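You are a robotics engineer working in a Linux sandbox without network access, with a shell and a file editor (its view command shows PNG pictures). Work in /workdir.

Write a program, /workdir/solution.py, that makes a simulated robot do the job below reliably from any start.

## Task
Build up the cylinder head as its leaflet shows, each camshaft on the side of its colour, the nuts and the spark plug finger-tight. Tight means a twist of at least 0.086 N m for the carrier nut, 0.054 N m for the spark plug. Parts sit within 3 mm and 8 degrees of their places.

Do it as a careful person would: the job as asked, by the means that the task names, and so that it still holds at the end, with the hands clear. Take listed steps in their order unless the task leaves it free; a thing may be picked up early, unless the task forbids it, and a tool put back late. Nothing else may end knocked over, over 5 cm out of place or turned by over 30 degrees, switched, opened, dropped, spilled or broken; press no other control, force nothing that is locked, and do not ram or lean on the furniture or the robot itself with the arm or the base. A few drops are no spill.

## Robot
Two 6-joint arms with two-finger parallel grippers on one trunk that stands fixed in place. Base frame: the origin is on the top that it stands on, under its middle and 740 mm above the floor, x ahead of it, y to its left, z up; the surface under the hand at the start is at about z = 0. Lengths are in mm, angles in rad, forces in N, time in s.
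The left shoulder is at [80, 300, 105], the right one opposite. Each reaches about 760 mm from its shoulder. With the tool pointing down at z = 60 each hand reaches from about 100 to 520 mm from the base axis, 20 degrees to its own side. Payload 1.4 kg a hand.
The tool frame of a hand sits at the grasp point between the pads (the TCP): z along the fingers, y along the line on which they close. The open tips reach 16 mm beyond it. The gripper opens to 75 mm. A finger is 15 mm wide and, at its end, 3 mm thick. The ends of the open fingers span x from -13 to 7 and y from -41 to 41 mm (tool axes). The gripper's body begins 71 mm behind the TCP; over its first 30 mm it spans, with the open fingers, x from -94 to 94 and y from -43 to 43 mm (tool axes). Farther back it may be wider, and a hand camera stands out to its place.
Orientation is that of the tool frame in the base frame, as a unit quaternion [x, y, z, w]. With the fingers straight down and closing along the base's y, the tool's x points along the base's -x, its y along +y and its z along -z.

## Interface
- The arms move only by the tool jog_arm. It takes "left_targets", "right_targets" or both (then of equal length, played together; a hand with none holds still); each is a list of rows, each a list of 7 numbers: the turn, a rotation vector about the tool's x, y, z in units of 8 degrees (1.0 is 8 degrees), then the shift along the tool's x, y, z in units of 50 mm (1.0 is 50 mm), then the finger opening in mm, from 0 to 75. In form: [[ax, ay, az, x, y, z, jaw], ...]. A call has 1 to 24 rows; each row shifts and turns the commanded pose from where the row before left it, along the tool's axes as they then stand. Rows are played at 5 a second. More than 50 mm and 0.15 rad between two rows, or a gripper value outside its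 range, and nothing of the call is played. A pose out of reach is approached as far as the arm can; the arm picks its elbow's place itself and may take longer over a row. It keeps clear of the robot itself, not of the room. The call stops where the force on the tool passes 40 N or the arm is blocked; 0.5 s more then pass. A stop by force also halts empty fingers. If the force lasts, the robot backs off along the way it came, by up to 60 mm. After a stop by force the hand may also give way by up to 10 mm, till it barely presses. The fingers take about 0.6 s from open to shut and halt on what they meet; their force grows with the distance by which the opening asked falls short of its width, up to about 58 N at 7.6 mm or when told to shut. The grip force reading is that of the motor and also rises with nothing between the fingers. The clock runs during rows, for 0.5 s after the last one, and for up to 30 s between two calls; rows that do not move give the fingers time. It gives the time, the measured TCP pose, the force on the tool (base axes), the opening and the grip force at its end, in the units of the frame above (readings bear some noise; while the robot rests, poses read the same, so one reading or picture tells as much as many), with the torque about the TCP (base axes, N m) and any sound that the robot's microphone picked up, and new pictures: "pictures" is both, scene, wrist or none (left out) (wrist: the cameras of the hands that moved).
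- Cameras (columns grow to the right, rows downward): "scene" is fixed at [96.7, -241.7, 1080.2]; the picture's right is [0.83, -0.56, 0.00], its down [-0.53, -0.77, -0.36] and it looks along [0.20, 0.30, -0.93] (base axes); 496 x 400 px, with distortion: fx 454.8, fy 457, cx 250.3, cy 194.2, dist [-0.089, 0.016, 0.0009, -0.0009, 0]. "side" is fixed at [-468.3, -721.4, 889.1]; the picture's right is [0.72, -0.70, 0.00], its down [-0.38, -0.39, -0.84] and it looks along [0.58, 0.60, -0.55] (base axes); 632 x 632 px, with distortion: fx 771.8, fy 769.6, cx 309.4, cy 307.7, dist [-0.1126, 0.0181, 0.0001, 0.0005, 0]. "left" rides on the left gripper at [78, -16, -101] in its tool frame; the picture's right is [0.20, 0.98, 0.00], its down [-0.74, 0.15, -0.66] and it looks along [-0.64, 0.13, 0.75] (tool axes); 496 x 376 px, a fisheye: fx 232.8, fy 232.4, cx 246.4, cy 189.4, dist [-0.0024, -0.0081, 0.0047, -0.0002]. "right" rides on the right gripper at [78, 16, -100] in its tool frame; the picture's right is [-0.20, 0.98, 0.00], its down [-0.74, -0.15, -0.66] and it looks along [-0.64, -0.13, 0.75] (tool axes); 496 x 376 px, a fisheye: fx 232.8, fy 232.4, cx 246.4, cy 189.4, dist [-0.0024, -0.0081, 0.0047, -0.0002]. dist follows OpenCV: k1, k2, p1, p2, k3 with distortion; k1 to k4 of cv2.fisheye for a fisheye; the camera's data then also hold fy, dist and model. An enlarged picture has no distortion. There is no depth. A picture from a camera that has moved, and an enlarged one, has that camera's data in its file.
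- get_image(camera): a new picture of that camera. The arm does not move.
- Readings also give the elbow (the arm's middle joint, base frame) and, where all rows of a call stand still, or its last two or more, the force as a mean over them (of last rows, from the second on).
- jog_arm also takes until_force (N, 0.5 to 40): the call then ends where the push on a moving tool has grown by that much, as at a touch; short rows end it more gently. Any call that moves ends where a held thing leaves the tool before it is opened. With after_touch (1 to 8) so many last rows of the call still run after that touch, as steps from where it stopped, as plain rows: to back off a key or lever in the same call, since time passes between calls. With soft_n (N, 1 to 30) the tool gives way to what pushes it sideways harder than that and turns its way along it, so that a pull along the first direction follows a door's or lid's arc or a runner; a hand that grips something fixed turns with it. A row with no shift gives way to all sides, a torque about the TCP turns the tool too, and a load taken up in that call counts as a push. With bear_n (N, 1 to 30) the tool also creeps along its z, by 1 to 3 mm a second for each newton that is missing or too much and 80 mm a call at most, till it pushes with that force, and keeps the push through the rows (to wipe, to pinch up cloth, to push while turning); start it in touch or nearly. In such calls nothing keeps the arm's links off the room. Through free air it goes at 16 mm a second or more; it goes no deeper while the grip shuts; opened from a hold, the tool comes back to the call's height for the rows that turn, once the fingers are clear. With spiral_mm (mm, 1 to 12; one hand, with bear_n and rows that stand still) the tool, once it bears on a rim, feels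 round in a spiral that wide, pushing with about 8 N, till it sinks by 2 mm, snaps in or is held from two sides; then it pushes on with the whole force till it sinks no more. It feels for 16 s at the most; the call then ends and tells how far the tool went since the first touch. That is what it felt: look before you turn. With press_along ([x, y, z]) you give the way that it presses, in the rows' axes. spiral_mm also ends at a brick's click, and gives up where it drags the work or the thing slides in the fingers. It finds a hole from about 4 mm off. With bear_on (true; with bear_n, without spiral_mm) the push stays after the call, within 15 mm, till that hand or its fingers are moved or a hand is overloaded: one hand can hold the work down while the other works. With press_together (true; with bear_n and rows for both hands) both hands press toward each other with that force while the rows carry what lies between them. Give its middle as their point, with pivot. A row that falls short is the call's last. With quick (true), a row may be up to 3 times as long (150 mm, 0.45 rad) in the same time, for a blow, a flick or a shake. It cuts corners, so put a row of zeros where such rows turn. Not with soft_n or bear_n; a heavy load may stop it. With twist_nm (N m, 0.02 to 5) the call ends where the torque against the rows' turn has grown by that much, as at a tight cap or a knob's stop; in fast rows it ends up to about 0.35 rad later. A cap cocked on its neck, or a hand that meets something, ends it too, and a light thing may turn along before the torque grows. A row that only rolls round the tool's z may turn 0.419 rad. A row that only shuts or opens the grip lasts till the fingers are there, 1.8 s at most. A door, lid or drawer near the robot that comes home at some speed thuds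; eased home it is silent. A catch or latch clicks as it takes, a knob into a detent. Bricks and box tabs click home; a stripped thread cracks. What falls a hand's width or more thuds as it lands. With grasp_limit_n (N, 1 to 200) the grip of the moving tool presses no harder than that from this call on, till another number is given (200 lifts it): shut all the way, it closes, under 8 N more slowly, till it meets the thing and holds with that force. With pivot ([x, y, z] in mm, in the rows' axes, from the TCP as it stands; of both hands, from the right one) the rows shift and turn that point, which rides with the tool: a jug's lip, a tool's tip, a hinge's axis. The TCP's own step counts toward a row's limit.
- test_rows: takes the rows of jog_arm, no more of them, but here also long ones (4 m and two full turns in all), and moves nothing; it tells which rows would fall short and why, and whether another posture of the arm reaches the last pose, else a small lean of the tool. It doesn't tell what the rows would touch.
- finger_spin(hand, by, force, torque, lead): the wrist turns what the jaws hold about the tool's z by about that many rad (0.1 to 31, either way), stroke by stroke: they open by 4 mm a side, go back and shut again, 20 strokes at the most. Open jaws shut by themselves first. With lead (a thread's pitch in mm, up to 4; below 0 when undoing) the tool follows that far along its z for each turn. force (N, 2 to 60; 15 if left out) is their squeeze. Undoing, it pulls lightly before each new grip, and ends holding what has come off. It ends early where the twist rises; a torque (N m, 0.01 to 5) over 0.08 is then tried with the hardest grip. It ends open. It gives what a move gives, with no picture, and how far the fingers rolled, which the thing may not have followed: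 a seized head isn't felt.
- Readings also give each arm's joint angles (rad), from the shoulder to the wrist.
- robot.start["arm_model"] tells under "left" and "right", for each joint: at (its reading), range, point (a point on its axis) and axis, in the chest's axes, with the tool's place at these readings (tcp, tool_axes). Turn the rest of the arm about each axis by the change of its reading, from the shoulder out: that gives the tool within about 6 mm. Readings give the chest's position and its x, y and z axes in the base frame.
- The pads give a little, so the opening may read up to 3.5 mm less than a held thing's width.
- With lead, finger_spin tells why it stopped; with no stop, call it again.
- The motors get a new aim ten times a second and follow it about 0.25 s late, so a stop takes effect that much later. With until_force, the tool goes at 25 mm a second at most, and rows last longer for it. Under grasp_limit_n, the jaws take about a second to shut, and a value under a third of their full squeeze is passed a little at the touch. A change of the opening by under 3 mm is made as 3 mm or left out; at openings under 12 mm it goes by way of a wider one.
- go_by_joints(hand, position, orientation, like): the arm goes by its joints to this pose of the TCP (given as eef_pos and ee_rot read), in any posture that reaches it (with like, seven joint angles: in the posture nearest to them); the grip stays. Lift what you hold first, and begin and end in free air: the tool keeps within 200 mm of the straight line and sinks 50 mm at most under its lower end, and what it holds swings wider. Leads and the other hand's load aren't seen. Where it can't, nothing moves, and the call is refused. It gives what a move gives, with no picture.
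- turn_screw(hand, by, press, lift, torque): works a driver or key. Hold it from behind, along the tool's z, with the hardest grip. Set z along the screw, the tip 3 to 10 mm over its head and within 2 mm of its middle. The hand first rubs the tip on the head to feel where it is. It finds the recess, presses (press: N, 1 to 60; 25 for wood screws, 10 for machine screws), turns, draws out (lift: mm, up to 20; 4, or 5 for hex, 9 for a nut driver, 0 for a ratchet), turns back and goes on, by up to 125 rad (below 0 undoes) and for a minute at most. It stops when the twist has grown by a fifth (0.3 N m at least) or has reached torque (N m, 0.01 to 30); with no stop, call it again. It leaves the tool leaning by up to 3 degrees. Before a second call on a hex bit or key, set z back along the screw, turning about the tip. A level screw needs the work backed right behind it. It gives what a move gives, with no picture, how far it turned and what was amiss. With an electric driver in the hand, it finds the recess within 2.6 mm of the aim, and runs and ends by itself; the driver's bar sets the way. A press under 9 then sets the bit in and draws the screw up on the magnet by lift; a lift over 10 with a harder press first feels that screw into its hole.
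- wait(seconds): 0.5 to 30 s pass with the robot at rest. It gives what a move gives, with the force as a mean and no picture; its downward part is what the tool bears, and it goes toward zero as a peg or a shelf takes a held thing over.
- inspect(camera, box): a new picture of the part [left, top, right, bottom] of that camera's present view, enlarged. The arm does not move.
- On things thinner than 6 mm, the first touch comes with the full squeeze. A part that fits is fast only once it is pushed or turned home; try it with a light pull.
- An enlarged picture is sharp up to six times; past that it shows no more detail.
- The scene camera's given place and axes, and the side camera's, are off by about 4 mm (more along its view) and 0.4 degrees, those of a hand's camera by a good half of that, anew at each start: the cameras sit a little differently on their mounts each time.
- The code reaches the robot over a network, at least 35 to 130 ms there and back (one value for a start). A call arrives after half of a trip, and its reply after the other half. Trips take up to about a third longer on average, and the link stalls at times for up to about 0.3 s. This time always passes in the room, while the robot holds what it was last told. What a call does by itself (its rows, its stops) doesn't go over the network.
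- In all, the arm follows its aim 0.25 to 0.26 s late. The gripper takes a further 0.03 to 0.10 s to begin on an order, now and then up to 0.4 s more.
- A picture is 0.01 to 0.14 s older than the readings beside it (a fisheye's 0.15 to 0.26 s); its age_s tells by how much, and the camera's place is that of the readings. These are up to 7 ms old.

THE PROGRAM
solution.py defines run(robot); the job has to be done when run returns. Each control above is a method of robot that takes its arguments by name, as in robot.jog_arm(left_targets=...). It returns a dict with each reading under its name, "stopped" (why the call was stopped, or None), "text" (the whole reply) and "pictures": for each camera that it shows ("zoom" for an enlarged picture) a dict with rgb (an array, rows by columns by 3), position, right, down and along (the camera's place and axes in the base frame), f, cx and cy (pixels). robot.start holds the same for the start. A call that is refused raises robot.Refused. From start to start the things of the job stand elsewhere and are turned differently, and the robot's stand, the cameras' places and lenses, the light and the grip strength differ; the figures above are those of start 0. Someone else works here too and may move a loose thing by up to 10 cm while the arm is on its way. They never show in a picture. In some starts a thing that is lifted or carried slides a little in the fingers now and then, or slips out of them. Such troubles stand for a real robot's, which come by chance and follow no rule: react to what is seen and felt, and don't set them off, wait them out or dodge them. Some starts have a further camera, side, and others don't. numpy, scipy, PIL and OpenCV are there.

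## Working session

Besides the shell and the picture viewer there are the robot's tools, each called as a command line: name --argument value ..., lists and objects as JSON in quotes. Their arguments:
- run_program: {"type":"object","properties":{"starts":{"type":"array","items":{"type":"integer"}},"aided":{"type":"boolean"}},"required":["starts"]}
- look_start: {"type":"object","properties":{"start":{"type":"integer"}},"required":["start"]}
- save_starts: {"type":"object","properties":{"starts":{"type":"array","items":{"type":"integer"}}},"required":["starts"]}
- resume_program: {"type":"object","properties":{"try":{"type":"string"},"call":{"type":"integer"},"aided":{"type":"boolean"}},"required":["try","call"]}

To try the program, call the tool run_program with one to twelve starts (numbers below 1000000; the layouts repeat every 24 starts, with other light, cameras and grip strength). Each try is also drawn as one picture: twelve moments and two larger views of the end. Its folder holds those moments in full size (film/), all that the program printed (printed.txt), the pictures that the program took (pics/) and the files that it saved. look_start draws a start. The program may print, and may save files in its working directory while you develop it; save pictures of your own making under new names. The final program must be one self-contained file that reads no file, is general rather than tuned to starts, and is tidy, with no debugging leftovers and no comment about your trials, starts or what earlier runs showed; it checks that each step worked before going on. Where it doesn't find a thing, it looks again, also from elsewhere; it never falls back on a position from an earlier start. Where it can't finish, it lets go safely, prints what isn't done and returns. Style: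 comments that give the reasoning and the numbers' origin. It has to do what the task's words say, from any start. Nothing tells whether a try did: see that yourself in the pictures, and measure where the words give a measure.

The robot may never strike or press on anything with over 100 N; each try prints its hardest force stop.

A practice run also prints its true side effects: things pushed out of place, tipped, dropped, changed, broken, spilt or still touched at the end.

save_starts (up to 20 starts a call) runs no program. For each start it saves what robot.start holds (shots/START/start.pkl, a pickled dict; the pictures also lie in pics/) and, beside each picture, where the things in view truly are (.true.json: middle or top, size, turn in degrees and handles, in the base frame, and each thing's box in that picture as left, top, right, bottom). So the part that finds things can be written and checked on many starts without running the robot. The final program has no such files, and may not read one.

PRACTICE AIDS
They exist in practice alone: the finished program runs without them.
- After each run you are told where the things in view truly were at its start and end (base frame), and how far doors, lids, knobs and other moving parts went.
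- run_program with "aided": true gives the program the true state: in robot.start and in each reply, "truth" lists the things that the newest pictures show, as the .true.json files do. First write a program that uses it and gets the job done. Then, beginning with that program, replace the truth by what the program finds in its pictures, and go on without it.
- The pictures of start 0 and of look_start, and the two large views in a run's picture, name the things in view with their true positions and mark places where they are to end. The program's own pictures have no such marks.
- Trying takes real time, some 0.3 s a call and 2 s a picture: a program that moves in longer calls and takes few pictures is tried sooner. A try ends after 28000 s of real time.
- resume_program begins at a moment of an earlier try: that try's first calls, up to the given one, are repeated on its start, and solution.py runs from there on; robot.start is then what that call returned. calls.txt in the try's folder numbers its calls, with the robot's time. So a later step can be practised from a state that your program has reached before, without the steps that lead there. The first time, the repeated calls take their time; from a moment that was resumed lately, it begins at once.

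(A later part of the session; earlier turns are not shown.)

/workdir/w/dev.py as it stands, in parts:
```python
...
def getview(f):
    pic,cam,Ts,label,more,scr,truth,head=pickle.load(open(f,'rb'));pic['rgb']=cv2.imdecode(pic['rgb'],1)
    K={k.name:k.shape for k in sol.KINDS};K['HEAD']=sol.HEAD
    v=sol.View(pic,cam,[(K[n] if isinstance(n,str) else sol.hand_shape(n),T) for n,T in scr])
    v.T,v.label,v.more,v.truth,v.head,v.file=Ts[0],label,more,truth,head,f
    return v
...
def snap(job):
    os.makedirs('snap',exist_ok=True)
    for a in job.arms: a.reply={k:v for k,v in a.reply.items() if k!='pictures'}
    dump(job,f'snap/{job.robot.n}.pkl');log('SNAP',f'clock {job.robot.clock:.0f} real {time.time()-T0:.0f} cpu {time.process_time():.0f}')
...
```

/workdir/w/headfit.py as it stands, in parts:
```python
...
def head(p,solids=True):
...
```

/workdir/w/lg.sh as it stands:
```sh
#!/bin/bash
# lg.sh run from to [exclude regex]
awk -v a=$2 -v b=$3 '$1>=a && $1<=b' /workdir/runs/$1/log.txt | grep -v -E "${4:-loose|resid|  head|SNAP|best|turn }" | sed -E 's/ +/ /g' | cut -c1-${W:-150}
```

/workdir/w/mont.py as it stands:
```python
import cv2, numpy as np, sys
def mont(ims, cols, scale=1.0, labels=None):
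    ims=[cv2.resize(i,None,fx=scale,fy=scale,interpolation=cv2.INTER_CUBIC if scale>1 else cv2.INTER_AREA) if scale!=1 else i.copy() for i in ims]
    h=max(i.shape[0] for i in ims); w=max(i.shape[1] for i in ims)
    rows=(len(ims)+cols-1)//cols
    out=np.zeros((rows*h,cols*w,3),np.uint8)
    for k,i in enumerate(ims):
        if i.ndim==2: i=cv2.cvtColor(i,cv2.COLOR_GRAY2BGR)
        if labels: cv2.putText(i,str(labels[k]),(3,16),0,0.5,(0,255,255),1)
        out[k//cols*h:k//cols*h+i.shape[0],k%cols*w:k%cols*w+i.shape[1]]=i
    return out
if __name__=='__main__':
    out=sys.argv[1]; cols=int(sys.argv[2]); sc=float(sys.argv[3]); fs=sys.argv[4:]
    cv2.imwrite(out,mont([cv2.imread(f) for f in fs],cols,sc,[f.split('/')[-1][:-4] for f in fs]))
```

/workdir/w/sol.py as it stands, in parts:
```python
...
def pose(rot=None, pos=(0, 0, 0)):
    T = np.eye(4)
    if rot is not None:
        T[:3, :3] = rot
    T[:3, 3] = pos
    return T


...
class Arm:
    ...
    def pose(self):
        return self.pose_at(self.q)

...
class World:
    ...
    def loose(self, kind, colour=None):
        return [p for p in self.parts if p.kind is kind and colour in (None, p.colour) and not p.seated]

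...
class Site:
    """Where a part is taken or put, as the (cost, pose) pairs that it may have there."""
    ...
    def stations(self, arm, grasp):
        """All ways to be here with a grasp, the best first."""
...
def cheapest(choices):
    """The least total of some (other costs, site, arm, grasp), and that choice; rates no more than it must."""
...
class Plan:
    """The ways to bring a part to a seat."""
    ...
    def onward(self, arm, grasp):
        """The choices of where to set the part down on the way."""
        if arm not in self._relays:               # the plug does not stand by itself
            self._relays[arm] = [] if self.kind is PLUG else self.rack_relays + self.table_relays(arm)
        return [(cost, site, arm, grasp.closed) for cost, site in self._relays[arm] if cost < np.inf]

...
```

run_program --starts '[0,1,2,3,4,5,6,7,8,9,10,11]' --aided true

```text
start 0: the program ran to its end; ended at 698 s after 344 calls; force stops 0; side effects: none; picture: runs/039_start0/film.png
truly, at the start (base frame, mm): blue inlet camshaft middle [490.0, 107.0, 18.0], turned -109.0 degrees; red exhaust camshaft middle [371.0, 313.0, 34.0], turned -95.0 degrees; bucket tappet middle [577.0, 384.0, 11.0], turned 123.0 degrees; bucket tappet middle [173.0, 110.0, 11.0], turned 6.0 degrees; bucket tappet middle [214.0, 401.0, 11.0], turned 178.0 degrees; bucket tappet middle [278.0, 384.0, 11.0], turned -106.0 degrees; dowel pin middle [321.0, -3.0, 12.0], turned -107.0 degrees; cam carrier middle [637.0, -156.0, 9.0], turned -88.0 degrees; dowel pin middle [255.0, -98.0, 12.0], turned -17.0 degrees; cam carrier middle [162.0, -38.0, 9.0], turned -27.0 degrees; carrier nut middle [162.0, -196.0, 6.0], turned -83.0 degrees; carrier nut middle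 [248.0, 128.0, 6.0], turned -142.0 degrees; carrier nut middle [407.0, -32.0, 6.0], turned -116.0 degrees; carrier nut middle [202.0, 233.0, 6.0], turned 136.0 degrees; spark plug middle [498.0, -82.0, 48.0], turned -101.0 degrees; double sliding gear middle [370.0, -330.0, 29.0], turned -90.0 degrees
truly, at the end (base frame, mm): blue inlet camshaft middle [402.0, 138.0, 98.0], turned -90.0 degrees; red exhaust camshaft middle [327.0, 138.0, 98.0], turned -90.0 degrees; bucket tappet middle [577.0, 384.0, 11.0], turned 123.0 degrees; bucket tappet middle [173.0, 110.0, 11.0], turned 6.0 degrees; bucket tappet middle [214.0, 401.0, 11.0], turned 178.0 degrees; bucket tappet middle [278.0, 384.0, 11.0], turned -106.0 degrees; dowel pin middle [321.0, -3.0, 12.0], turned -107.0 degrees; cam carrier middle [637.0, -156.0, 9.0], turned -88.0 degrees; dowel pin middle [255.0, -98.0, 12.0], turned -17.0 degrees; cam carrier middle [162.0, -38.0, 9.0], turned -27.0 degrees; carrier nut middle [162.0, -196.0, 6.0], turned -83.0 degrees; carrier nut middle [248.0, 128.0, 6.0], turned -142.0 degrees; carrier nut middle [407.0, -32.0, 6.0], turned -116.0 degrees; carrier nut middle [202.0, 233.0, 6.0], turned 136.0 degrees; spark plug middle [498.0, -82.0, 48.0], turned -101.0 degrees
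END ok 2 calls 344 real 1364 cpu 212

start 1: the program ran to its end; ended at 734 s after 356 calls; force stops 0; side effects: none; picture: runs/039_start1/film.png
truly, at the start (base frame, mm): blue inlet camshaft middle [439.0, 273.0, 34.0], turned -92.0 degrees; red exhaust camshaft middle [355.0, 276.0, 34.0], turned -92.0 degrees; bucket tappet middle [511.0, 327.0, 11.0], turned 85.0 degrees; bucket tappet middle [388.0, 384.0, 11.0], turned -6.0 degrees; bucket tappet middle [158.0, 44.0, 11.0], turned -123.0 degrees; bucket tappet middle [232.0, 30.0, 11.0], turned 144.0 degrees; dowel pin middle [503.0, -171.0, 12.0], turned -22.0 degrees; cam carrier middle [352.0, -60.0, 9.0], turned -104.0 degrees; dowel pin middle [209.0, 75.0, 12.0], turned -25.0 degrees; cam carrier middle [578.0, -214.0, 9.0], turned -100.0 degrees; carrier nut middle [120.0, -155.0, 6.0], turned -93.0 degrees; carrier nut middle [321.0, -202.0, 6.0], turned 37.0 degrees; carrier nut middle [494.0, 11.0, 6.0], turned 157.0 degrees; carrier nut middle [175.0, 250.0, 6.0], turned -19.0 degrees; spark plug middle [484.0, -130.0, 48.0], turned -91.0 degrees; large golden gear middle [377.0, -285.0, 19.0], turned -90.0 degrees
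truly, at the end (base frame, mm): blue inlet camshaft middle [402.0, 88.0, 98.0], turned -90.0 degrees; red exhaust camshaft middle [326.0, 88.0, 98.0], turned -90.0 degrees; bucket tappet middle [511.0, 327.0, 11.0], turned 85.0 degrees; bucket tappet middle [388.0, 384.0, 11.0], turned -6.0 degrees; bucket tappet middle [158.0, 44.0, 11.0], turned -123.0 degrees; bucket tappet middle [232.0, 30.0, 11.0], turned 144.0 degrees; dowel pin middle [503.0, -171.0, 12.0], turned -22.0 degrees; cam carrier middle [352.0, -60.0, 9.0], turned -104.0 degrees; dowel pin middle [209.0, 75.0, 12.0], turned -25.0 degrees; cam carrier middle [578.0, -214.0, 9.0], turned -100.0 degrees; carrier nut middle [120.0, -155.0, 6.0], turned -93.0 degrees; carrier nut middle [321.0, -202.0, 6.0], turned 37.0 degrees; carrier nut middle [494.0, 11.0, 6.0], turned 157.0 degrees; carrier nut middle [175.0, 250.0, 6.0], turned -19.0 degrees; spark plug middle [484.0, -130.0, 48.0], turned -91.0 degrees
END ok 2 calls 356 real 1653 cpu 295

start 2: the program ran to its end; ended at 936 s after 407 calls; force stops 0; side effects: none; picture: runs/039_start2/film.png
truly, at the start (base frame, mm): blue inlet camshaft middle [353.0, 529.0, 34.0], turned -92.0 degrees; red exhaust camshaft middle [269.0, 532.0, 34.0], turned -92.0 degrees; bucket tappet middle [446.0, 319.0, 11.0], turned 4.0 degrees; bucket tappet middle [199.0, 478.0, 11.0], turned -165.0 degrees; bucket tappet middle [158.0, 535.0, 11.0], turned -59.0 degrees; bucket tappet middle [435.0, 543.0, 11.0], turned -24.0 degrees; dowel pin middle [333.0, 407.0, 22.0], turned -141.0 degrees; cam carrier middle [161.0, 372.0, 9.0], turned 173.0 degrees; dowel pin middle [442.0, 205.0, 12.0], turned -92.0 degrees; cam carrier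 middle [328.0, 233.0, 9.0], turned -90.0 degrees; carrier nut middle [189.0, 236.0, 6.0], turned -136.0 degrees; carrier nut middle [311.0, 95.0, 6.0], turned 51.0 degrees; carrier nut middle [269.0, 156.0, 6.0], turned -64.0 degrees; carrier nut middle [184.0, 95.0, 6.0], turned -34.0 degrees; spark plug middle [402.0, 88.0, 48.0], turned -111.0 degrees; gearbox mainshaft middle [315.0, -250.0, 104.0], turned -90.0 degrees
truly, at the end (base frame, mm): blue inlet camshaft middle [352.0, 338.0, 98.0], turned -90.0 degrees; red exhaust camshaft middle [276.0, 338.0, 98.0], turned -90.0 degrees; bucket tappet middle [446.0, 319.0, 11.0], turned 4.0 degrees; bucket tappet middle [193.0, 473.0, 11.0], turned -165.0 degrees; bucket tappet middle [146.0, 529.0, 11.0], turned -69.0 degrees; bucket tappet middle [435.0, 543.0, 11.0], turned -24.0 degrees; dowel pin middle [333.0, 407.0, 22.0], turned -141.0 degrees; cam carrier middle [161.0, 372.0, 9.0], turned 173.0 degrees; dowel pin middle [442.0, 205.0, 12.0], turned -92.0 degrees; cam carrier middle [328.0, 233.0, 9.0], turned -90.0 degrees; carrier nut middle [189.0, 236.0, 6.0], turned -136.0 degrees; carrier nut middle [311.0, 95.0, 6.0], turned 51.0 degrees; carrier nut middle [269.0, 156.0, 6.0], turned -64.0 degrees; carrier nut middle [184.0, 95.0, 6.0], turned -34.0 degrees; spark plug middle [402.0, 88.0, 48.0], turned -111.0 degrees; end cover middle [245.0, -610.0, 14.0], turned -90.0 degrees
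END ok 2 calls 407 real 1893 cpu 369

start 3: the program ran to its end; ended at 1196 s after 371 calls; force stops 0; side effects: ch exhaust on the floor; picture: runs/039_start3/film.png
truly, at the start (base frame, mm): blue inlet camshaft middle [503.0, 256.0, 34.0], turned -93.0 degrees; red exhaust camshaft middle [420.0, 260.0, 34.0], turned -93.0 degrees; bucket tappet middle [203.0, 308.0, 11.0], turned -31.0 degrees; bucket tappet middle [163.0, 31.0, 11.0], turned -132.0 degrees; bucket tappet middle [124.0, 155.0, 11.0], turned 88.0 degrees; bucket tappet middle [245.0, 180.0, 11.0], turned 91.0 degrees; dowel pin middle [354.0, -58.0, 12.0], turned -30.0 degrees; cam carrier middle [241.0, 29.0, 9.0], turned 25.0 degrees; dowel pin middle [379.0, -183.0, 12.0], turned 134.0 degrees; cam carrier middle [352.0, -124.0, 9.0], turned 72.0 degrees; carrier nut middle [218.0, -120.0, 6.0], turned 82.0 degrees; carrier nut middle [409.0, -41.0, 6.0], turned 83.0 degrees; carrier nut middle [117.0, -109.0, 6.0], turned 81.0 degrees; carrier nut middle [248.0, -170.0, 6.0], turned 20.0 degrees; spark plug middle [477.0, -133.0, 48.0], turned -110.0 degrees; large golden gear middle [377.0, -285.0, 19.0], turned -90.0 degrees
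truly, at the end (base frame, mm): blue inlet camshaft middle [403.0, 89.0, 98.0], turned -90.0 degrees; red exhaust camshaft middle [145.0, 1175.0, -722.0], turned -79.0 degrees; bucket tappet middle [203.0, 308.0, 11.0], turned -31.0 degrees; bucket tappet middle [163.0, 31.0, 11.0], turned -132.0 degrees; bucket tappet middle [124.0, 155.0, 11.0], turned 88.0 degrees; bucket tappet middle [245.0, 180.0, 11.0], turned 91.0 degrees; dowel pin middle [354.0, -58.0, 12.0], turned -30.0 degrees; cam carrier middle [241.0, 29.0, 9.0], turned 25.0 degrees; dowel pin middle [379.0, -183.0, 12.0], turned 134.0 degrees; cam carrier middle [352.0, -124.0, 9.0], turned 72.0 degrees; carrier nut middle [218.0, -120.0, 6.0], turned 82.0 degrees; carrier nut middle [409.0, -41.0, 6.0], turned 83.0 degrees; carrier nut middle [117.0, -109.0, 6.0], turned 81.0 degrees; carrier nut middle [248.0, -170.0, 6.0], turned 20.0 degrees; spark plug middle [477.0, -133.0, 48.0], turned -110.0 degrees
IMPASSE 8 no camshaft is to be found
END ok 1 calls 371 real 2369 cpu 728

start 4: the program ran to its end; ended at 1117 s after 491 calls; force stops 0; side effects: none; picture: runs/039_start4/film.png
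truly, at the start (base frame, mm): blue inlet camshaft middle [510.0, 280.0, 34.0], turned -90.0 degrees; red exhaust camshaft middle [189.0, 2.0, 18.0], turned -176.0 degrees; bucket tappet middle [239.0, 286.0, 11.0], turned -106.0 degrees; bucket tappet middle [122.0, 140.0, 11.0], turned -95.0 degrees; bucket tappet middle [241.0, 195.0, 11.0], turned 108.0 degrees; bucket tappet middle [162.0, 277.0, 11.0], turned -129.0 degrees; dowel pin middle [372.0, -184.0, 12.0], turned 7.0 degrees; cam carrier middle [291.0, -101.0, 9.0], turned -125.0 degrees; dowel pin middle [520.0, 157.0, 12.0], turned -54.0 degrees; cam carrier middle [500.0, 18.0, 9.0], turned -18.0 degrees; carrier nut middle [537.0, -213.0, 6.0], turned 51.0 degrees; carrier nut middle [532.0, -126.0, 6.0], turned 19.0 degrees; carrier nut middle [345.0, 194.0, 6.0], turned -3.0 degrees; carrier nut middle [188.0, -115.0, 6.0], turned 138.0 degrees; spark plug middle [459.0, -168.0, 48.0], turned -94.0 degrees; large golden gear middle [377.0, -285.0, 19.0], turned -90.0 degrees
truly, at the end (base frame, mm): blue inlet camshaft middle [402.0, 89.0, 98.0], turned -90.0 degrees; red exhaust camshaft middle [327.0, 88.0, 98.0], turned -90.0 degrees; bucket tappet middle [239.0, 286.0, 11.0], turned -106.0 degrees; bucket tappet middle [122.0, 140.0, 11.0], turned -95.0 degrees; bucket tappet middle [241.0, 195.0, 11.0], turned 108.0 degrees; bucket tappet middle [162.0, 277.0, 11.0], turned -129.0 degrees; dowel pin middle [372.0, -184.0, 12.0], turned 7.0 degrees; cam carrier middle [291.0, -101.0, 9.0], turned -125.0 degrees; dowel pin middle [520.0, 157.0, 12.0], turned -54.0 degrees; cam carrier middle [500.0, 18.0, 9.0], turned -18.0 degrees; carrier nut middle [537.0, -213.0, 6.0], turned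 51.0 degrees; carrier nut middle [532.0, -126.0, 6.0], turned 19.0 degrees; carrier nut middle [345.0, 194.0, 6.0], turned -3.0 degrees; carrier nut middle [188.0, -115.0, 6.0], turned 138.0 degrees; spark plug middle [459.0, -168.0, 48.0], turned -94.0 degrees
END ok 2 calls 491 real 2163 cpu 471

start 5: the program ran to its end; ended at 3184 s after 959 calls; force stops 0; side effects: none; picture: runs/039_start5/film.png
truly, at the start (base frame, mm): blue inlet camshaft middle [400.0, 419.0, 34.0], turned -91.0 degrees; red exhaust camshaft middle [180.0, 300.0, 18.0], turned -97.0 degrees; bucket tappet middle [213.0, 415.0, 11.0], turned -138.0 degrees; bucket tappet middle [476.0, 492.0, 11.0], turned 79.0 degrees; bucket tappet middle [453.0, 163.0, 11.0], turned -118.0 degrees; bucket tappet middle [242.0, 472.0, 11.0], turned 172.0 degrees; dowel pin middle [470.0, 318.0, 12.0], turned 66.0 degrees; cam carrier middle [215.0, 77.0, 9.0], turned -85.0 degrees; dowel pin middle [151.0, 203.0, 12.0], turned 153.0 degrees; cam carrier middle [46.0, 130.0, 9.0], turned 55.0 degrees; carrier nut middle [458.0, 94.0, 6.0], turned 88.0 degrees; carrier nut middle [394.0, 87.0, 6.0], turned 30.0 degrees; carrier nut middle [178.0, 159.0, 6.0], turned -13.0 degrees; carrier nut middle [340.0, 47.0, 6.0], turned 35.0 degrees; spark plug middle [459.0, -29.0, 48.0], turned -97.0 degrees; bronze bush middle [405.0, -238.0, 20.0], turned -90.0 degrees
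truly, at the end (base frame, mm): blue inlet camshaft middle [352.0, 239.0, 98.0], turned -90.0 degrees; red exhaust camshaft middle [277.0, 238.0, 98.0], turned -90.0 degrees; bucket tappet middle [213.0, 415.0, 11.0], turned -138.0 degrees; bucket tappet middle [476.0, 492.0, 11.0], turned 79.0 degrees; bucket tappet middle [453.0, 163.0, 11.0], turned -118.0 degrees; bucket tappet middle [242.0, 472.0, 11.0], turned 172.0 degrees; dowel pin middle [468.0, 321.0, 5.0], turned 90.0 degrees; cam carrier middle [215.0, 77.0, 9.0], turned -85.0 degrees; dowel pin middle [151.0, 203.0, 12.0], turned 153.0 degrees; cam carrier middle [46.0, 130.0, 9.0], turned 55.0 degrees; carrier nut middle [458.0, 94.0, 6.0], turned 88.0 degrees; carrier nut middle [394.0, 87.0, 6.0], turned 30.0 degrees; carrier nut middle [178.0, 159.0, 6.0], turned -13.0 degrees; carrier nut middle [340.0, 47.0, 6.0], turned 35.0 degrees; spark plug middle [459.0, -29.0, 48.0], turned -97.0 degrees; end cover middle [245.0, -710.0, 14.0], turned -90.0 degrees
IMPASSE 8 no camshaft is to be found
END ok 1 calls 959 real 4327 cpu 2107

start 6: the program ran to its end; ended at 828 s after 398 calls; force stops 0; side effects: none; picture: runs/039_start6/film.png
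truly, at the start (base frame, mm): blue inlet camshaft middle [433.0, 279.0, 34.0], turned -91.0 degrees; red exhaust camshaft middle [235.0, 288.0, 18.0], turned 104.0 degrees; bucket tappet middle [502.0, 213.0, 11.0], turned 17.0 degrees; bucket tappet middle [499.0, 155.0, 11.0], turned 86.0 degrees; bucket tappet middle [289.0, 336.0, 11.0], turned -21.0 degrees; bucket tappet middle [287.0, 237.0, 11.0], turned 110.0 degrees; dowel pin middle [252.0, -210.0, 12.0], turned 133.0 degrees; cam carrier middle [192.0, 114.0, 9.0], turned -121.0 degrees; dowel pin middle [342.0, -134.0, 12.0], turned -127.0 degrees; cam carrier middle [279.0, -94.0, 9.0], turned 11.0 degrees; carrier nut middle [347.0, -41.0, 6.0], turned 18.0 degrees; carrier nut middle [136.0, -95.0, 6.0], turned 103.0 degrees; carrier nut middle [495.0, 45.0, 6.0], turned 97.0 degrees; carrier nut middle [453.0, -64.0, 6.0], turned -127.0 degrees; spark plug middle [513.0, -126.0, 48.0], turned -87.0 degrees; large golden gear middle [377.0, -285.0, 19.0], turned -90.0 degrees
truly, at the end (base frame, mm): blue inlet camshaft middle [402.0, 88.0, 98.0], turned -90.0 degrees; red exhaust camshaft middle [326.0, 88.0, 98.0], turned -90.0 degrees; bucket tappet middle [502.0, 213.0, 11.0], turned 17.0 degrees; bucket tappet middle [499.0, 155.0, 11.0], turned 86.0 degrees; bucket tappet middle [289.0, 336.0, 11.0], turned -21.0 degrees; bucket tappet middle [285.0, 237.0, 11.0], turned 110.0 degrees; cam carrier middle [192.0, 114.0, 9.0], turned -121.0 degrees; dowel pin middle [342.0, -134.0, 12.0], turned -127.0 degrees; cam carrier middle [279.0, -94.0, 9.0], turned 11.0 degrees; carrier nut middle [347.0, -41.0, 6.0], turned 18.0 degrees; carrier nut middle [136.0, -95.0, 6.0], turned 103.0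 degrees; carrier nut middle [495.0, 45.0, 6.0], turned 97.0 degrees; carrier nut middle [453.0, -64.0, 6.0], turned -127.0 degrees; spark plug middle [513.0, -126.0, 48.0], turned -87.0 degrees
END ok 2 calls 398 real 1481 cpu 235

start 7: the program ran to its end; ended at 1015 s after 494 calls; force stops 0; side effects: none; picture: runs/039_start7/film.png
truly, at the start (base frame, mm): blue inlet camshaft middle [493.0, 71.0, 18.0], turned 104.0 degrees; red exhaust camshaft middle [398.0, 259.0, 34.0], turned -89.0 degrees; bucket tappet middle [231.0, 222.0, 11.0], turned -71.0 degrees; bucket tappet middle [251.0, 356.0, 11.0], turned -137.0 degrees; bucket tappet middle [315.0, 214.0, 11.0], turned -86.0 degrees; bucket tappet middle [282.0, 268.0, 11.0], turned -176.0 degrees; dowel pin middle [560.0, -204.0, 12.0], turned -165.0 degrees; cam carrier middle [158.0, 45.0, 9.0], turned -8.0 degrees; dowel pin middle [253.0, -185.0, 12.0], turned 96.0 degrees; cam carrier middle [353.0, -119.0, 9.0], turned -67.0 degrees; carrier nut middle [374.0, -33.0, 6.0], turned -54.0 degrees; carrier nut middle [515.0, -48.0, 6.0], turned 28.0 degrees; carrier nut middle [533.0, 89.0, 6.0], turned -1.0 degrees; carrier nut middle [154.0, -62.0, 6.0], turned -132.0 degrees; spark plug middle [473.0, -172.0, 48.0], turned -83.0 degrees; large golden gear middle [377.0, -285.0, 19.0], turned -90.0 degrees
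truly, at the end (base frame, mm): blue inlet camshaft middle [402.0, 89.0, 98.0], turned -90.0 degrees; red exhaust camshaft middle [326.0, 87.0, 98.0], turned -90.0 degrees; bucket tappet middle [231.0, 222.0, 11.0], turned -71.0 degrees; bucket tappet middle [272.0, 370.0, 11.0], turned -146.0 degrees; bucket tappet middle [267.0, 227.0, 11.0], turned -165.0 degrees; bucket tappet middle [275.0, 260.0, 11.0], turned -165.0 degrees; dowel pin middle [560.0, -204.0, 12.0], turned -165.0 degrees; cam carrier middle [158.0, 45.0, 9.0], turned -8.0 degrees; dowel pin middle [253.0, -185.0, 12.0], turned 96.0 degrees; cam carrier middle [353.0, -119.0, 9.0], turned -67.0 degrees; carrier nut middle [374.0, -33.0, 6.0], turned -54.0 degrees; carrier nut middle [515.0, -48.0, 6.0], turned 28.0 degrees; carrier nut middle [533.0, 89.0, 6.0], turned -1.0 degrees; carrier nut middle [154.0, -62.0, 6.0], turned -132.0 degrees; spark plug middle [473.0, -172.0, 48.0], turned -83.0 degrees
END ok 2 calls 494 real 1942 cpu 378

start 8: the program ran to its end; ended at 384 s after 182 calls; force stops 0; side effects: none; picture: runs/039_start8/film.png
truly, at the start (base frame, mm): blue inlet camshaft middle [408.0, 583.0, 34.0], turned -91.0 degrees; red exhaust camshaft middle [142.0, 580.0, 18.0], turned -123.0 degrees; bucket tappet middle [129.0, 415.0, 11.0], turned -154.0 degrees; bucket tappet middle [532.0, 572.0, 11.0], turned 158.0 degrees; bucket tappet middle [486.0, 642.0, 11.0], turned 162.0 degrees; bucket tappet middle [248.0, 385.0, 11.0], turned 170.0 degrees; dowel pin middle [267.0, 134.0, 12.0], turned 27.0 degrees; cam carrier middle [384.0, 229.0, 9.0], turned 112.0 degrees; dowel pin middle [414.0, 477.0, 12.0], turned 97.0 degrees; cam carrier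 middle [161.0, 182.0, 9.0], turned 156.0 degrees; carrier nut middle [568.0, 97.0, 6.0], turned 92.0 degrees; carrier nut middle [536.0, 148.0, 6.0], turned -67.0 degrees; carrier nut middle [423.0, 139.0, 6.0], turned 51.0 degrees; carrier nut middle [243.0, 283.0, 6.0], turned -54.0 degrees; spark plug middle [487.0, 142.0, 48.0], turned -90.0 degrees; gearbox mainshaft middle [365.0, -200.0, 104.0], turned -90.0 degrees
truly, at the end (base frame, mm): blue inlet camshaft middle [402.0, 388.0, 98.0], turned -90.0 degrees; red exhaust camshaft middle [326.0, 389.0, 98.0], turned -90.0 degrees; bucket tappet middle [129.0, 415.0, 11.0], turned -154.0 degrees; bucket tappet middle [532.0, 572.0, 11.0], turned 158.0 degrees; bucket tappet middle [486.0, 642.0, 11.0], turned 162.0 degrees; bucket tappet middle [248.0, 385.0, 11.0], turned 170.0 degrees; dowel pin middle [267.0, 134.0, 12.0], turned 27.0 degrees; cam carrier middle [384.0, 229.0, 9.0], turned 112.0 degrees; dowel pin middle [414.0, 477.0, 12.0], turned 97.0 degrees; cam carrier middle [161.0, 182.0, 9.0], turned 156.0 degrees; carrier nut middle [568.0, 97.0, 6.0], turned 92.0 degrees; carrier nut middle [536.0, 148.0, 6.0], turned -67.0 degrees; carrier nut middle [423.0, 139.0, 6.0], turned 51.0 degrees; carrier nut middle [243.0, 283.0, 6.0], turned -54.0 degrees; spark plug middle [487.0, 142.0, 48.0], turned -90.0 degrees
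END ok 2 calls 182 real 967 cpu 153

start 9: the program ran to its end; ended at 909 s after 343 calls; force stops 0; side effects: none; picture: runs/039_start9/film.png
truly, at the start (base frame, mm): blue inlet camshaft middle [452.0, 285.0, 34.0], turned -90.0 degrees; red exhaust camshaft middle [368.0, 285.0, 34.0], turned -90.0 degrees; bucket tappet middle [313.0, 243.0, 11.0], turned -104.0 degrees; bucket tappet middle [536.0, 183.0, 11.0], turned 98.0 degrees; bucket tappet middle [128.0, 242.0, 11.0], turned 97.0 degrees; bucket tappet middle [515.0, 336.0, 11.0], turned 86.0 degrees; dowel pin middle [236.0, 129.0, 12.0], turned -93.0 degrees; cam carrier middle [318.0, -116.0, 9.0], turned 133.0 degrees; dowel pin middle [515.0, 24.0, 12.0], turned 154.0 degrees; cam carrier middle [267.0, 226.0, 9.0], turned 176.0 degrees; carrier nut middle [269.0, -24.0, 6.0], turned 0.0 degrees; carrier nut middle [522.0, -8.0, 6.0], turned 1.0 degrees; carrier nut middle [157.0, 78.0, 6.0], turned 109.0 degrees; carrier nut middle [547.0, -192.0, 6.0], turned 139.0 degrees; spark plug middle [426.0, -123.0, 48.0], turned -101.0 degrees; large golden gear middle [377.0, -285.0, 19.0], turned -90.0 degrees
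truly, at the end (base frame, mm): blue inlet camshaft middle [402.0, 87.0, 98.0], turned -90.0 degrees; red exhaust camshaft middle [404.0, 223.0, 26.0], turned -92.0 degrees; bucket tappet middle [313.0, 243.0, 11.0], turned -104.0 degrees; bucket tappet middle [536.0, 183.0, 11.0], turned 98.0 degrees; bucket tappet middle [128.0, 242.0, 11.0], turned 97.0 degrees; bucket tappet middle [515.0, 336.0, 11.0], turned 86.0 degrees; dowel pin middle [236.0, 129.0, 12.0], turned -93.0 degrees; cam carrier middle [318.0, -116.0, 9.0], turned 133.0 degrees; dowel pin middle [515.0, 24.0, 12.0], turned 154.0 degrees; cam carrier middle [267.0, 226.0, 9.0], turned 176.0 degrees; carrier nut middle [269.0, -24.0, 6.0], turned 0.0 degrees; carrier nut middle [522.0, -8.0, 6.0], turned 1.0 degrees; carrier nut middle [157.0, 78.0, 6.0], turned 109.0 degrees; carrier nut middle [547.0, -192.0, 6.0], turned 139.0 degrees; spark plug middle [426.0, -123.0, 48.0], turned -101.0 degrees
IMPASSE 8 a camshaft could not be fitted (no hand can take the camshaft where it lies)
END ok 1 calls 343 real 2036 cpu 475

start 10: the program ran to its end; ended at 661 s after 308 calls; force stops 0; side effects: none; picture: runs/039_start10/film.png
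truly, at the start (base frame, mm): blue inlet camshaft middle [466.0, 593.0, 34.0], turned -83.0 degrees; red exhaust camshaft middle [238.0, 290.0, 18.0], turned 94.0 degrees; bucket tappet middle [287.0, 535.0, 11.0], turned -47.0 degrees; bucket tappet middle [264.0, 592.0, 11.0], turned -84.0 degrees; bucket tappet middle [218.0, 656.0, 11.0], turned -81.0 degrees; bucket tappet middle [201.0, 451.0, 11.0], turned 170.0 degrees; dowel pin middle [381.0, 155.0, 12.0], turned 125.0 degrees; cam carrier middle [114.0, 456.0, 9.0], turned 34.0 degrees; dowel pin middle [416.0, 127.0, 12.0], turned 113.0 degrees; cam carrier middle [172.0, 169.0, 9.0], turned -7.0 degrees; carrier nut middle [514.0, 382.0, 6.0], turned -135.0 degrees; carrier nut middle [488.0, 459.0, 6.0], turned -153.0 degrees; carrier nut middle [294.0, 163.0, 6.0], turned -38.0 degrees; carrier nut middle [442.0, 180.0, 6.0], turned -39.0 degrees; spark plug middle [490.0, 202.0, 48.0], turned -91.0 degrees; gearbox mainshaft middle [365.0, -200.0, 104.0], turned -90.0 degrees
truly, at the end (base frame, mm): blue inlet camshaft middle [403.0, 389.0, 98.0], turned -90.0 degrees; red exhaust camshaft middle [326.0, 387.0, 98.0], turned -90.0 degrees; bucket tappet middle [287.0, 535.0, 11.0], turned -47.0 degrees; bucket tappet middle [264.0, 592.0, 11.0], turned -84.0 degrees; bucket tappet middle [218.0, 656.0, 11.0], turned -81.0 degrees; bucket tappet middle [105.0, 500.0, 11.0], turned -172.0 degrees; dowel pin middle [381.0, 155.0, 12.0], turned 125.0 degrees; cam carrier middle [93.0, 450.0, 9.0], turned 10.0 degrees; dowel pin middle [416.0, 127.0, 12.0], turned 113.0 degrees; cam carrier middle [172.0, 169.0, 9.0], turned -7.0 degrees; carrier nut middle [514.0, 382.0, 6.0], turned -135.0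 degrees; carrier nut middle [521.0, 511.0, 6.0], turned 162.0 degrees; carrier nut middle [294.0, 163.0, 6.0], turned -38.0 degrees; carrier nut middle [442.0, 180.0, 6.0], turned -39.0 degrees; spark plug middle [490.0, 202.0, 48.0], turned -91.0 degrees
END ok 2 calls 308 real 1433 cpu 240

start 11: the program ran to its end; ended at 608 s after 333 calls; force stops 0; side effects: none; picture: runs/039_start11/film.png
truly, at the start (base frame, mm): blue inlet camshaft middle [457.0, 310.0, 34.0], turned -88.0 degrees; red exhaust camshaft middle [373.0, 307.0, 34.0], turned -88.0 degrees; bucket tappet middle [275.0, 223.0, 11.0], turned 75.0 degrees; bucket tappet middle [384.0, -64.0, 11.0], turned 23.0 degrees; bucket tappet middle [157.0, 254.0, 11.0], turned -13.0 degrees; bucket tappet middle [195.0, 0.0, 11.0], turned -1.0 degrees; dowel pin middle [207.0, -81.0, 12.0], turned 60.0 degrees; cam carrier middle [285.0, -121.0, 9.0], turned -96.0 degrees; dowel pin middle [489.0, 71.0, 12.0], turned -125.0 degrees; cam carrier middle [152.0, 98.0, 9.0], turned 145.0 degrees; carrier nut middle [253.0, -28.0, 6.0], turned -61.0 degrees; carrier nut middle [511.0, -193.0, 6.0], turned 24.0 degrees; carrier nut middle [375.0, -188.0, 6.0], turned 84.0 degrees; carrier nut middle [391.0, -137.0, 6.0], turned -137.0 degrees; spark plug middle [458.0, -114.0, 48.0], turned -82.0 degrees; camshaft rest middle [415.0, 300.0, 16.0], turned -88.0 degrees
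truly, at the end (base frame, mm): blue inlet camshaft middle [403.0, 88.0, 98.0], turned -90.0 degrees; red exhaust camshaft middle [326.0, 89.0, 98.0], turned -90.0 degrees; bucket tappet middle [275.0, 223.0, 11.0], turned 75.0 degrees; bucket tappet middle [384.0, -64.0, 11.0], turned 23.0 degrees; bucket tappet middle [157.0, 254.0, 11.0], turned -13.0 degrees; bucket tappet middle [195.0, 0.0, 11.0], turned -1.0 degrees; dowel pin middle [207.0, -81.0, 12.0], turned 60.0 degrees; cam carrier middle [285.0, -121.0, 9.0], turned -96.0 degrees; dowel pin middle [489.0, 71.0, 12.0], turned -125.0 degrees; cam carrier middle [152.0, 98.0, 9.0], turned 145.0 degrees; carrier nut middle [253.0, -28.0, 6.0], turned -61.0 degrees; carrier nut middle [511.0, -193.0, 6.0], turned 24.0 degrees; carrier nut middle [375.0, -188.0, 6.0], turned 84.0 degrees; carrier nut middle [391.0, -137.0, 6.0], turned -137.0 degrees; spark plug middle [458.0, -114.0, 48.0], turned -82.0 degrees
END ok 2 calls 333 real 1153 cpu 173
```

```bash
cd /workdir/w; cat > dropsum.sh <<'EOF'
#!/bin/bash
for d in "$@"; do echo -n "$(basename $d | cut -c10-): "; awk '/INJECT/{printf "\n   DROP@%s ",$1} /STEP/{printf "%s@%s ",$3,$1} / fetch /{printf "f "} / look /{printf "L"} / found cam| found carr/{printf "F "} /TROUBLE/&&!/was stopped/{n=$1;$1="";$2="";if($0!=p)printf "[%s%s] ",n,substr($0,1,36);else printf "+";p=$0} /STOPPED/&&!/inject/{printf "REAL-STOP@%s ",$1} /deliver \[/{printf "(relay %s) ",$NF} /deliver seat/{printf "seat "} /IMPASSE/{printf "IMPASSE"} END{print ""}' $d/log.txt; done
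EOF
chmod +x dropsum.sh; ./dropsum.sh ../runs/039_*
```

```text
0: F F F F F 0@61 f f f seat 
   DROP@80 LF f f (relay -108.03) f f (relay -59.92) f (relay -35.91) f (relay -24.19) f seat 1@242 f seat 
   DROP@261 LF f f seat 
1: F F F F F 0@61 f seat 
   DROP@74 LF f f f (relay 132.01) f (relay 108.06) f f (relay 59.98) f (relay 35.95) f seat f seat 1@270 f seat 
   DROP@282 LLLF [298  no hand can take the camshaft wher] +LLF f seat 
10: F F F LF LF 0@45 f seat 
   DROP@65 LLF f f (relay -24.00) f seat 1@145 f seat 
   DROP@159 LF f f (relay -96.06) f (relay -48.06) f (relay 11.89) f seat 
11: F F F F F 0@61 f seat 
   DROP@74 LF f f (relay 71.99) f seat f seat 1@248 f seat 
   DROP@261 LF f f seat 
2: F F F F F LLLLLLLLLLLL0@76 f seat 
   DROP@91 LF f f (relay -23.99) f f f f seat 1@186 f seat 
   DROP@201 LLLLLF f [229  the camshaft is not where it was] LLLLF f +LF f f f (relay -36.09) f seat f seat 
3: F F F F F 0@61 f 
   DROP@75 LF f f seat 1@125 f seat 
   DROP@139 LLLLLLLLLLLLLLLLLLLLLLLLLLLLLLLLLLLLLIMPASSE
4: F F F F F 0@64 f seat 
   DROP@79 LLF f [95  the camshaft is not where it was] LLLLLLLLLLF f f (relay 23.98) f seat f seat 1@275 f f (relay 83.94) 
   DROP@300 LF f f (relay 48.06) f f (relay 36.19) f f seat f seat 
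5: F F LLF LLF LLLLF 0@95 f seat 
   DROP@109 LF f f [130  the left arm cannot reach along a ] f f (relay 96.00) f (relay 71.69) f seat 1@232 f seat 
   DROP@247 LLLLLLLLLLLLF f [319  the camshaft is not where it was] LLLLLLF f +LLLLF f +LLLLLF f +LLLLLF f +LLLLF f +LLLLF [531  no hand can take the camshaft wher] +LLLLF f [592  the camshaft is not where it was] LLLLF f +LLLLF f +LLLLLLLLLLLLLLLLLLLLF f +LLLLLLLLLLLLLLLLLLLLLLLLLLLLLLLLLLLLLIMPASSE
6: F F F F F LLLLLLLLLL0@104 f seat 
   DROP@122 LF f f (relay 95.99) f f (relay 84.09) f seat f seat 1@285 f f (relay -96.16) 
   DROP@308 LF f f (relay -23.84) f seat 
7: F F F F F 0@62 f (relay 11.97) 
   DROP@81 LF [89  no hand can take the camshaft wher] +LLLLLF f f f seat f seat f seat 1@316 f seat 
   DROP@329 LF f f (relay -96.03) f f (relay -36.03) f [412  the camshaft is not where it was] LF f f f (relay -71.98) f seat 
8: F F F F LF LLL0@53 f seat 
   DROP@68 LLF f f seat 1@123 f seat 
   DROP@134 LF f seat 
9: F F F F F 0@61 f seat 
   DROP@73 LLF f f seat f seat 1@230 f seat 
   DROP@242 LF f [255  no hand can take the camshaft wher] +LF f ++LF f ++LF f ++LF f ++LF f ++LF f ++LF f ++LLF f ++LF f IMPASSE
```

```bash
cd /workdir/w; for r in "1 282 330" "2 201 262" "4 79 175" "7 81 125" "7 395 425" "9 242 275" "5 122 131"; do set -- $r; echo "== $1"; W=150 ./lg.sh 039_start$1 $2 $3 "loose|resid|  head|SNAP|turn | look | z |aim|load|risen|dip|rolled|best"; done
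```

```text
== 1
282 INJECT ('camshaft', 1) [350.98 284.37 62.35]
282 STOPPED the held thing left the tool (injected)
282 TEXT heard: thud
282 TROUBLE the left arm was stopped: the held thing left the tool (injected)
298 found camshaft red [389. 304. 17.] 0.38
298 spare camshaft red [371. 226. 17.] 0.30
298 TROUBLE no hand can take the camshaft where it lies
299 TROUBLE no hand can take the camshaft where it lies
308 found camshaft red [354. 216. 27.] 0.38
308 fetch camshaft [354. 216. 27.] left grasp 146 4.41 7.08
311 part 0.67 [-0.1 -0.81 3.07] [-4.27 -1.39 -0.32] | T [-8. 139. 32.] off [1.3 0.5 1.7] tilt 2/1
314 part 0.70 [0.08 -0.32 0.07] [0.14 -0.2 -0.04] | T [-8. 139. 32.] off [1.2 0.8 1.6] tilt 2/2
317 grasp [3.15 -0.23 -4.2 ] gap 27.30 56.50
319 held 0.66 0.10 27.30 [-1.04 -0.17 -4.22 -2.13 -0.15 -0.54] | T [-23. 141. 51.] off [1.3 1.3 0.5] tilt 0/0
319 deliver seat 2.19 0.00 -2.48
323 held 0.70 0.72 27.30 [0.02 0.02 -0.31 -0.18 -0.06 -0.02] | T [-42. 9. 126.] off [0.2 -0.3 0.4] tilt 2/2
== 2
201 INJECT ('camshaft', 1) [270.23 521.28 63.18]
201 STOPPED the held thing left the tool (injected)
201 TEXT heard: thud
201 TROUBLE the left arm was stopped: the held thing left the tool (injected)
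225 found camshaft red [241. 505. 17.] 0.37
225 fetch camshaft [241. 505. 17.] left grasp 144 2.35 3.52
229 part 0.28 [10. -7.57 5.09] [-0.78 -138.64 8.66] | T [-81.9 190.87 33. ] off [-12.3 11.7 10.1] tilt 132/139
229 TROUBLE the camshaft is not where it was
246 found camshaft red [236. 489. 20.] 0.29
247 fetch camshaft [236. 489. 20.] left grasp 144 3.38 4.55
250 part 0.26 [9.05 -0.19 4.4 ] [-4.02 123.4 -6.41] | T [-81.9 190.87 33. ] off [-6. 20.9 7.9] tilt 132/124
250 TROUBLE the camshaft is not where it was
255 found camshaft red [246. 503. 25.] 0.34
255 fetch camshaft [246. 503. 25.] left grasp 156 1.96 3.11
258 part 0.70 [-2.47 -3.18 8.48] [3.95 152.55 -12.83] | T [-81.9 190.87 33. ] off [-4.8 9.5 -1.4] tilt 132/152
258 fetch camshaft [244. 500. 33.] left grasp 40 2.99 36.06
262 part 0.59 [-1.55 -2.07 2.9 ] [0.23 74.99 -0.36] | T [-81.9 190.87 33. ] off [-3.3 11.6 -4.3] tilt 132/132
262 fetch camshaft [242. 498. 36.] left grasp 240 2.86 18.39
== 4
79 INJECT ('camshaft', 0) [494.06 294.34 57.33]
79 STOPPED the held thing left the tool (injected)
79 TROUBLE the left arm was stopped: the held thing left the tool (injected)
91 found camshaft blue [459. 167. 25.] 0.40
91 spare camshaft blue [400. 158. 16.] 0.26
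91 fetch camshaft [459. 167. 25.] left grasp 170 6.43 9.67
95 part 0.32 [0.29 -0.28 -3.97] [0.89 -144.71 0.68] | T [101. 83. 24.] off [1.8 0.4 3.4] tilt 26/144
95 TROUBLE the camshaft is not where it was
139 found camshaft blue [464. 167. 23.] 0.41
139 fetch camshaft [464. 167. 23.] left grasp 170 5.21 8.44
142 part 0.38 [-4.37 0.66 1.32] [0.89 20.24 -0.65] | T [101. 83. 24.] off [2.1 -1. 0.2] tilt 26/24
142 fetch camshaft [459. 168. 24.] left grasp 135 2.38 14.81
146 part 0.49 [0.29 -0.2 -0.99] [0.11 2.36 0.41] | T [101. 83. 24.] off [1.8 -0.8 1.2] tilt 26/26
149 part 0.56 [-0.11 -0.34 0.22] [0.08 -0.17 -0.2 ] | T [101. 83. 24.] off [2. -0.4 0.9] tilt 26/26
153 grasp [0.23 0.49 -0.07] gap 27.50 51.70
155 held 0.51 0.36 27.50 [0.63 0.08 0.52 -0.45 -0.23 -0.43] | T [97. 84. 41.] off [2.8 -1.5 1.5] tilt 27/28
155 deliver [421. 276. 34.] 1.26 0.00 23.98
159 part 0.74 [-1.87 1.03 -1.16] [0.17 0.04 0.09] 
160 held 0.56 0.49 27.50 [0.38 -0.2 -0.55 -0.04 0.4 0.1 ] | T [63. 181. 64.] off [1.7 0.4 -1. ] tilt 23/24
170 fetch camshaft [419. 267. 34.] left grasp 132 1.14 4.16
174 part 0.53 [-0.23 -0.25 -2.39] [-0.46 4.92 -0.4 ] | T [61. 184. 34.] off [2.5 0.8 2.6] tilt 27/29
== 7
81 INJECT ('camshaft', 0) [493.49 67.2 42.98]
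81 STOPPED the held thing left the tool (injected)
81 TROUBLE the left arm was stopped: the held thing left the tool (injected)
89 found camshaft blue [419. 157. 20.] 0.18
89 TROUBLE no hand can take the camshaft where it lies
90 TROUBLE no hand can take the camshaft where it lies
111 found camshaft blue [487. 186. 19.] 0.43
111 fetch camshaft [487. 186. 19.] left grasp 169 3.72 16.26
114 part 0.35 [-1.62 16.67 5.59] [-6.26 34.62 -0.42] | T [117. 117. 31.] off [0.2 -6.7 6.6] tilt 34/35
114 fetch camshaft [486. 203. 24.] left grasp 120 4.61 7.14
117 part 0.57 [-1.71 -7.54 4.62] [1.61 0.06 1.32] | T [117. 117. 31.] off [1.9 0.8 2. ] tilt 34/35
117 fetch camshaft [484. 195. 29.] left grasp 139 2.16 10.09
120 part 0.53 [1.54 2.98 0.2 ] [-1.57 -0.18 -0.5 ] | T [117. 117. 31.] off [0.4 -2.2 1.8] tilt 34/35
122 part 0.59 [-0.61 -1.11 0.77] [1.26 0.28 0.83] | T [117. 117. 31.] off [1. -1.1 1. ] tilt 34/35
== 7
409 fetch camshaft [408. 240. 34.] left grasp 197 1.47 15.54
412 part 0.20 [-3.82 2.51 -2.28] [0.57 4.23 -3.01] | T [39. 160. 31.] off [3.7 -3.8 -1. ] tilt 52/32
412 TROUBLE the camshaft is not where it was
417 found camshaft red [408. 235. 22.] 0.35
417 fetch camshaft [408. 235. 22.] left grasp 168 3.03 15.09
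420 part 0.63 [-1.51 3.18 5.84] [7.07 -174.75 13.02] | T [39. 160. 31.] off [1. 0.5 2.6] tilt 52/172
420 fetch camshaft [407. 239. 28.] left grasp 12 2.10 40.67
423 part 0.59 [-0.34 -0.8 1.3 ] [-1.13 124.37 -0.86] | T [39. 160. 31.] off [1.3 1.3 1.3] tilt 52/51
423 fetch camshaft [407. 238. 29.] left grasp 228 2.80 19.14
== 9
242 INJECT ('camshaft', 1) [339.96 292.32 59.61]
242 STOPPED the held thing left the tool (injected)
242 TROUBLE the left arm was stopped: the held thing left the tool (injected)
251 found camshaft red [390. 217. 18.] 0.49
251 fetch camshaft [390. 217. 18.] left grasp 170 9.38 11.73
255 part 0.78 [-3.36 -0.04 7.19] [0.34 171.96 3.43] | T [39. 143. 26.] off [3.2 -0.9 -0. ] tilt 170/170
255 TROUBLE no hand can take the camshaft where it lies
256 TROUBLE no hand can take the camshaft where it lies
261 found camshaft red [390. 217. 23.] 0.63
261 fetch camshaft [390. 217. 23.] left grasp 170 6.62 8.97
264 part 0.81 [-3.82 -0.12 2.26] [-0.55 172.02 1.2 ] | T [39. 143. 26.] off [3.1 -0.5 -0.3] tilt 170/170
264 TROUBLE no hand can take the camshaft where it lies
265 TROUBLE no hand can take the camshaft where it lies
270 found camshaft red [390. 215. 24.] 0.66
270 fetch camshaft [390. 215. 24.] left grasp 170 9.32 11.67
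273 part 0.79 [-2.89 1.64 1.06] [-0.21 171.92 0.06] | T [39. 143. 26.] off [2.8 -0.2 -0.4] tilt 170/170
273 TROUBLE no hand can take the camshaft where it lies
274 TROUBLE no hand can take the camshaft where it lies
== 5
122 part 0.61 [1.58 0.33 1.09] [0.26 121.49 -0.56] | T [194.8 135.32 18. ] off [1.5 -12.8 -0. ] tilt 121/121
122 fetch camshaft [504. 390. 18.] left grasp 27 1.96 38.89
126 part 0.55 [-0.35 0.75 0.29] [-0.13 -1.39 0.03] | T [194.8 135.32 18. ] off [1.9 -13.6 -0.3] tilt 121/120
128 part 0.52 [0.03 -0.27 0.05] [0.57 41.64 0.17] | T [194.8 135.32 18. ] off [1.9 -13.3 -0.4] tilt 121/161
130 TROUBLE the left arm cannot reach along a line
131 fetch camshaft [504. 391. 18.] left grasp 15 2.62 41.14
```

```bash
cd /workdir/w; R=../runs; python mont.py /tmp/m.png 3 0.7 $R/039_start9/dbg/0251_find.jpg $R/039_start9/dbg/0255_part.jpg $R/039_start2/dbg/0229_part.jpg $R/039_start2/dbg/0262_part.jpg $R/039_start4/dbg/0095_part.jpg $R/039_start7/dbg/0412_part.jpg
```

```text
(no output)
```

View /tmp/m.png

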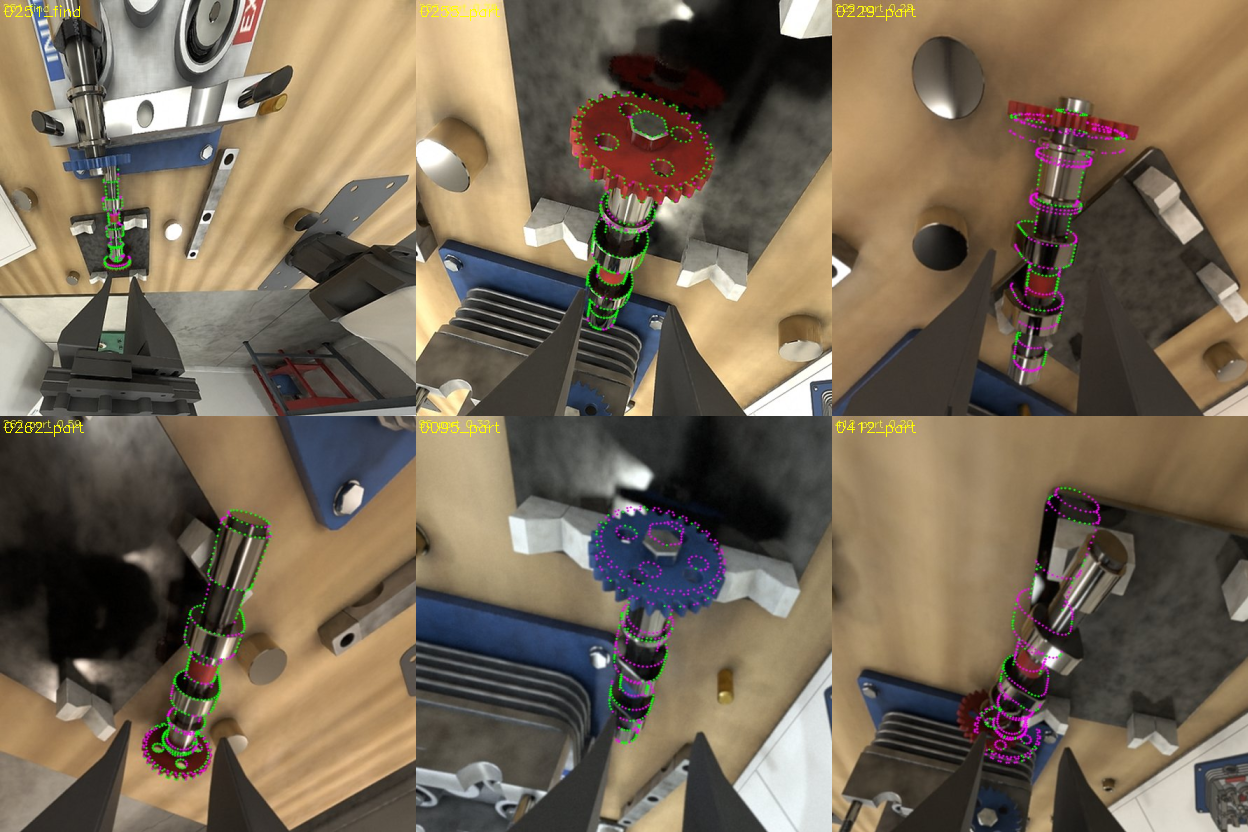

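```bash
cd /workdir/w; ./P <<'EOF'
v=dev.getview('/workdir/runs/039_start9/dbg/0255.pkl')
t=v.truth; t=t['things'] if isinstance(t,dict) else t
print([x for x in t if 'camshaft' in x['name']][:2])
import glob
print(len(glob.glob('/workdir/runs/039_*/dbg/*.pkl')))
print(sorted(os.listdir('/workdir/runs/039_start9/snap')))
job=snap('039_start9',230)
part=job.world.loose(CAMSHAFT,'red')[0];part.pose=v.T
seat=job.world.head@STEPS[8][2]
plan=Plan(job.world,job.arms,part,seat)
site=Site(job.world,part,[(0.0,part.pose)],True,20)
for arm in job.arms:
  for i,g in enumerate(CAMSHAFT.grasps):
    s=site.stations(arm,g)
    if s: print(arm.name,i,round(s[0].cost,1),round(g.cost,1),np.round(np.degrees(np.arccos(-(part.pose@g.pose)[2,2]))),cheapest(plan.onward(arm,g))[0])
EOF
```

```text
[{'name': 'blue inlet camshaft', 'centre': [402.0, 87.0, 98.0], 'size': [144.0, 51.0, 51.0], 'yaw': -90.0, 'tilt': 4, 'foot_top_z': [71.0, 126.0]}, {'name': 'red exhaust camshaft', 'centre': [404.0, 223.0, 26.0], 'size': [144.0, 51.0, 51.0], 'yaw': -92.0, 'tilt': 170, 'foot_top_z': [-9.0, 62.0]}]
527
['230.pkl', '61.pkl']
```

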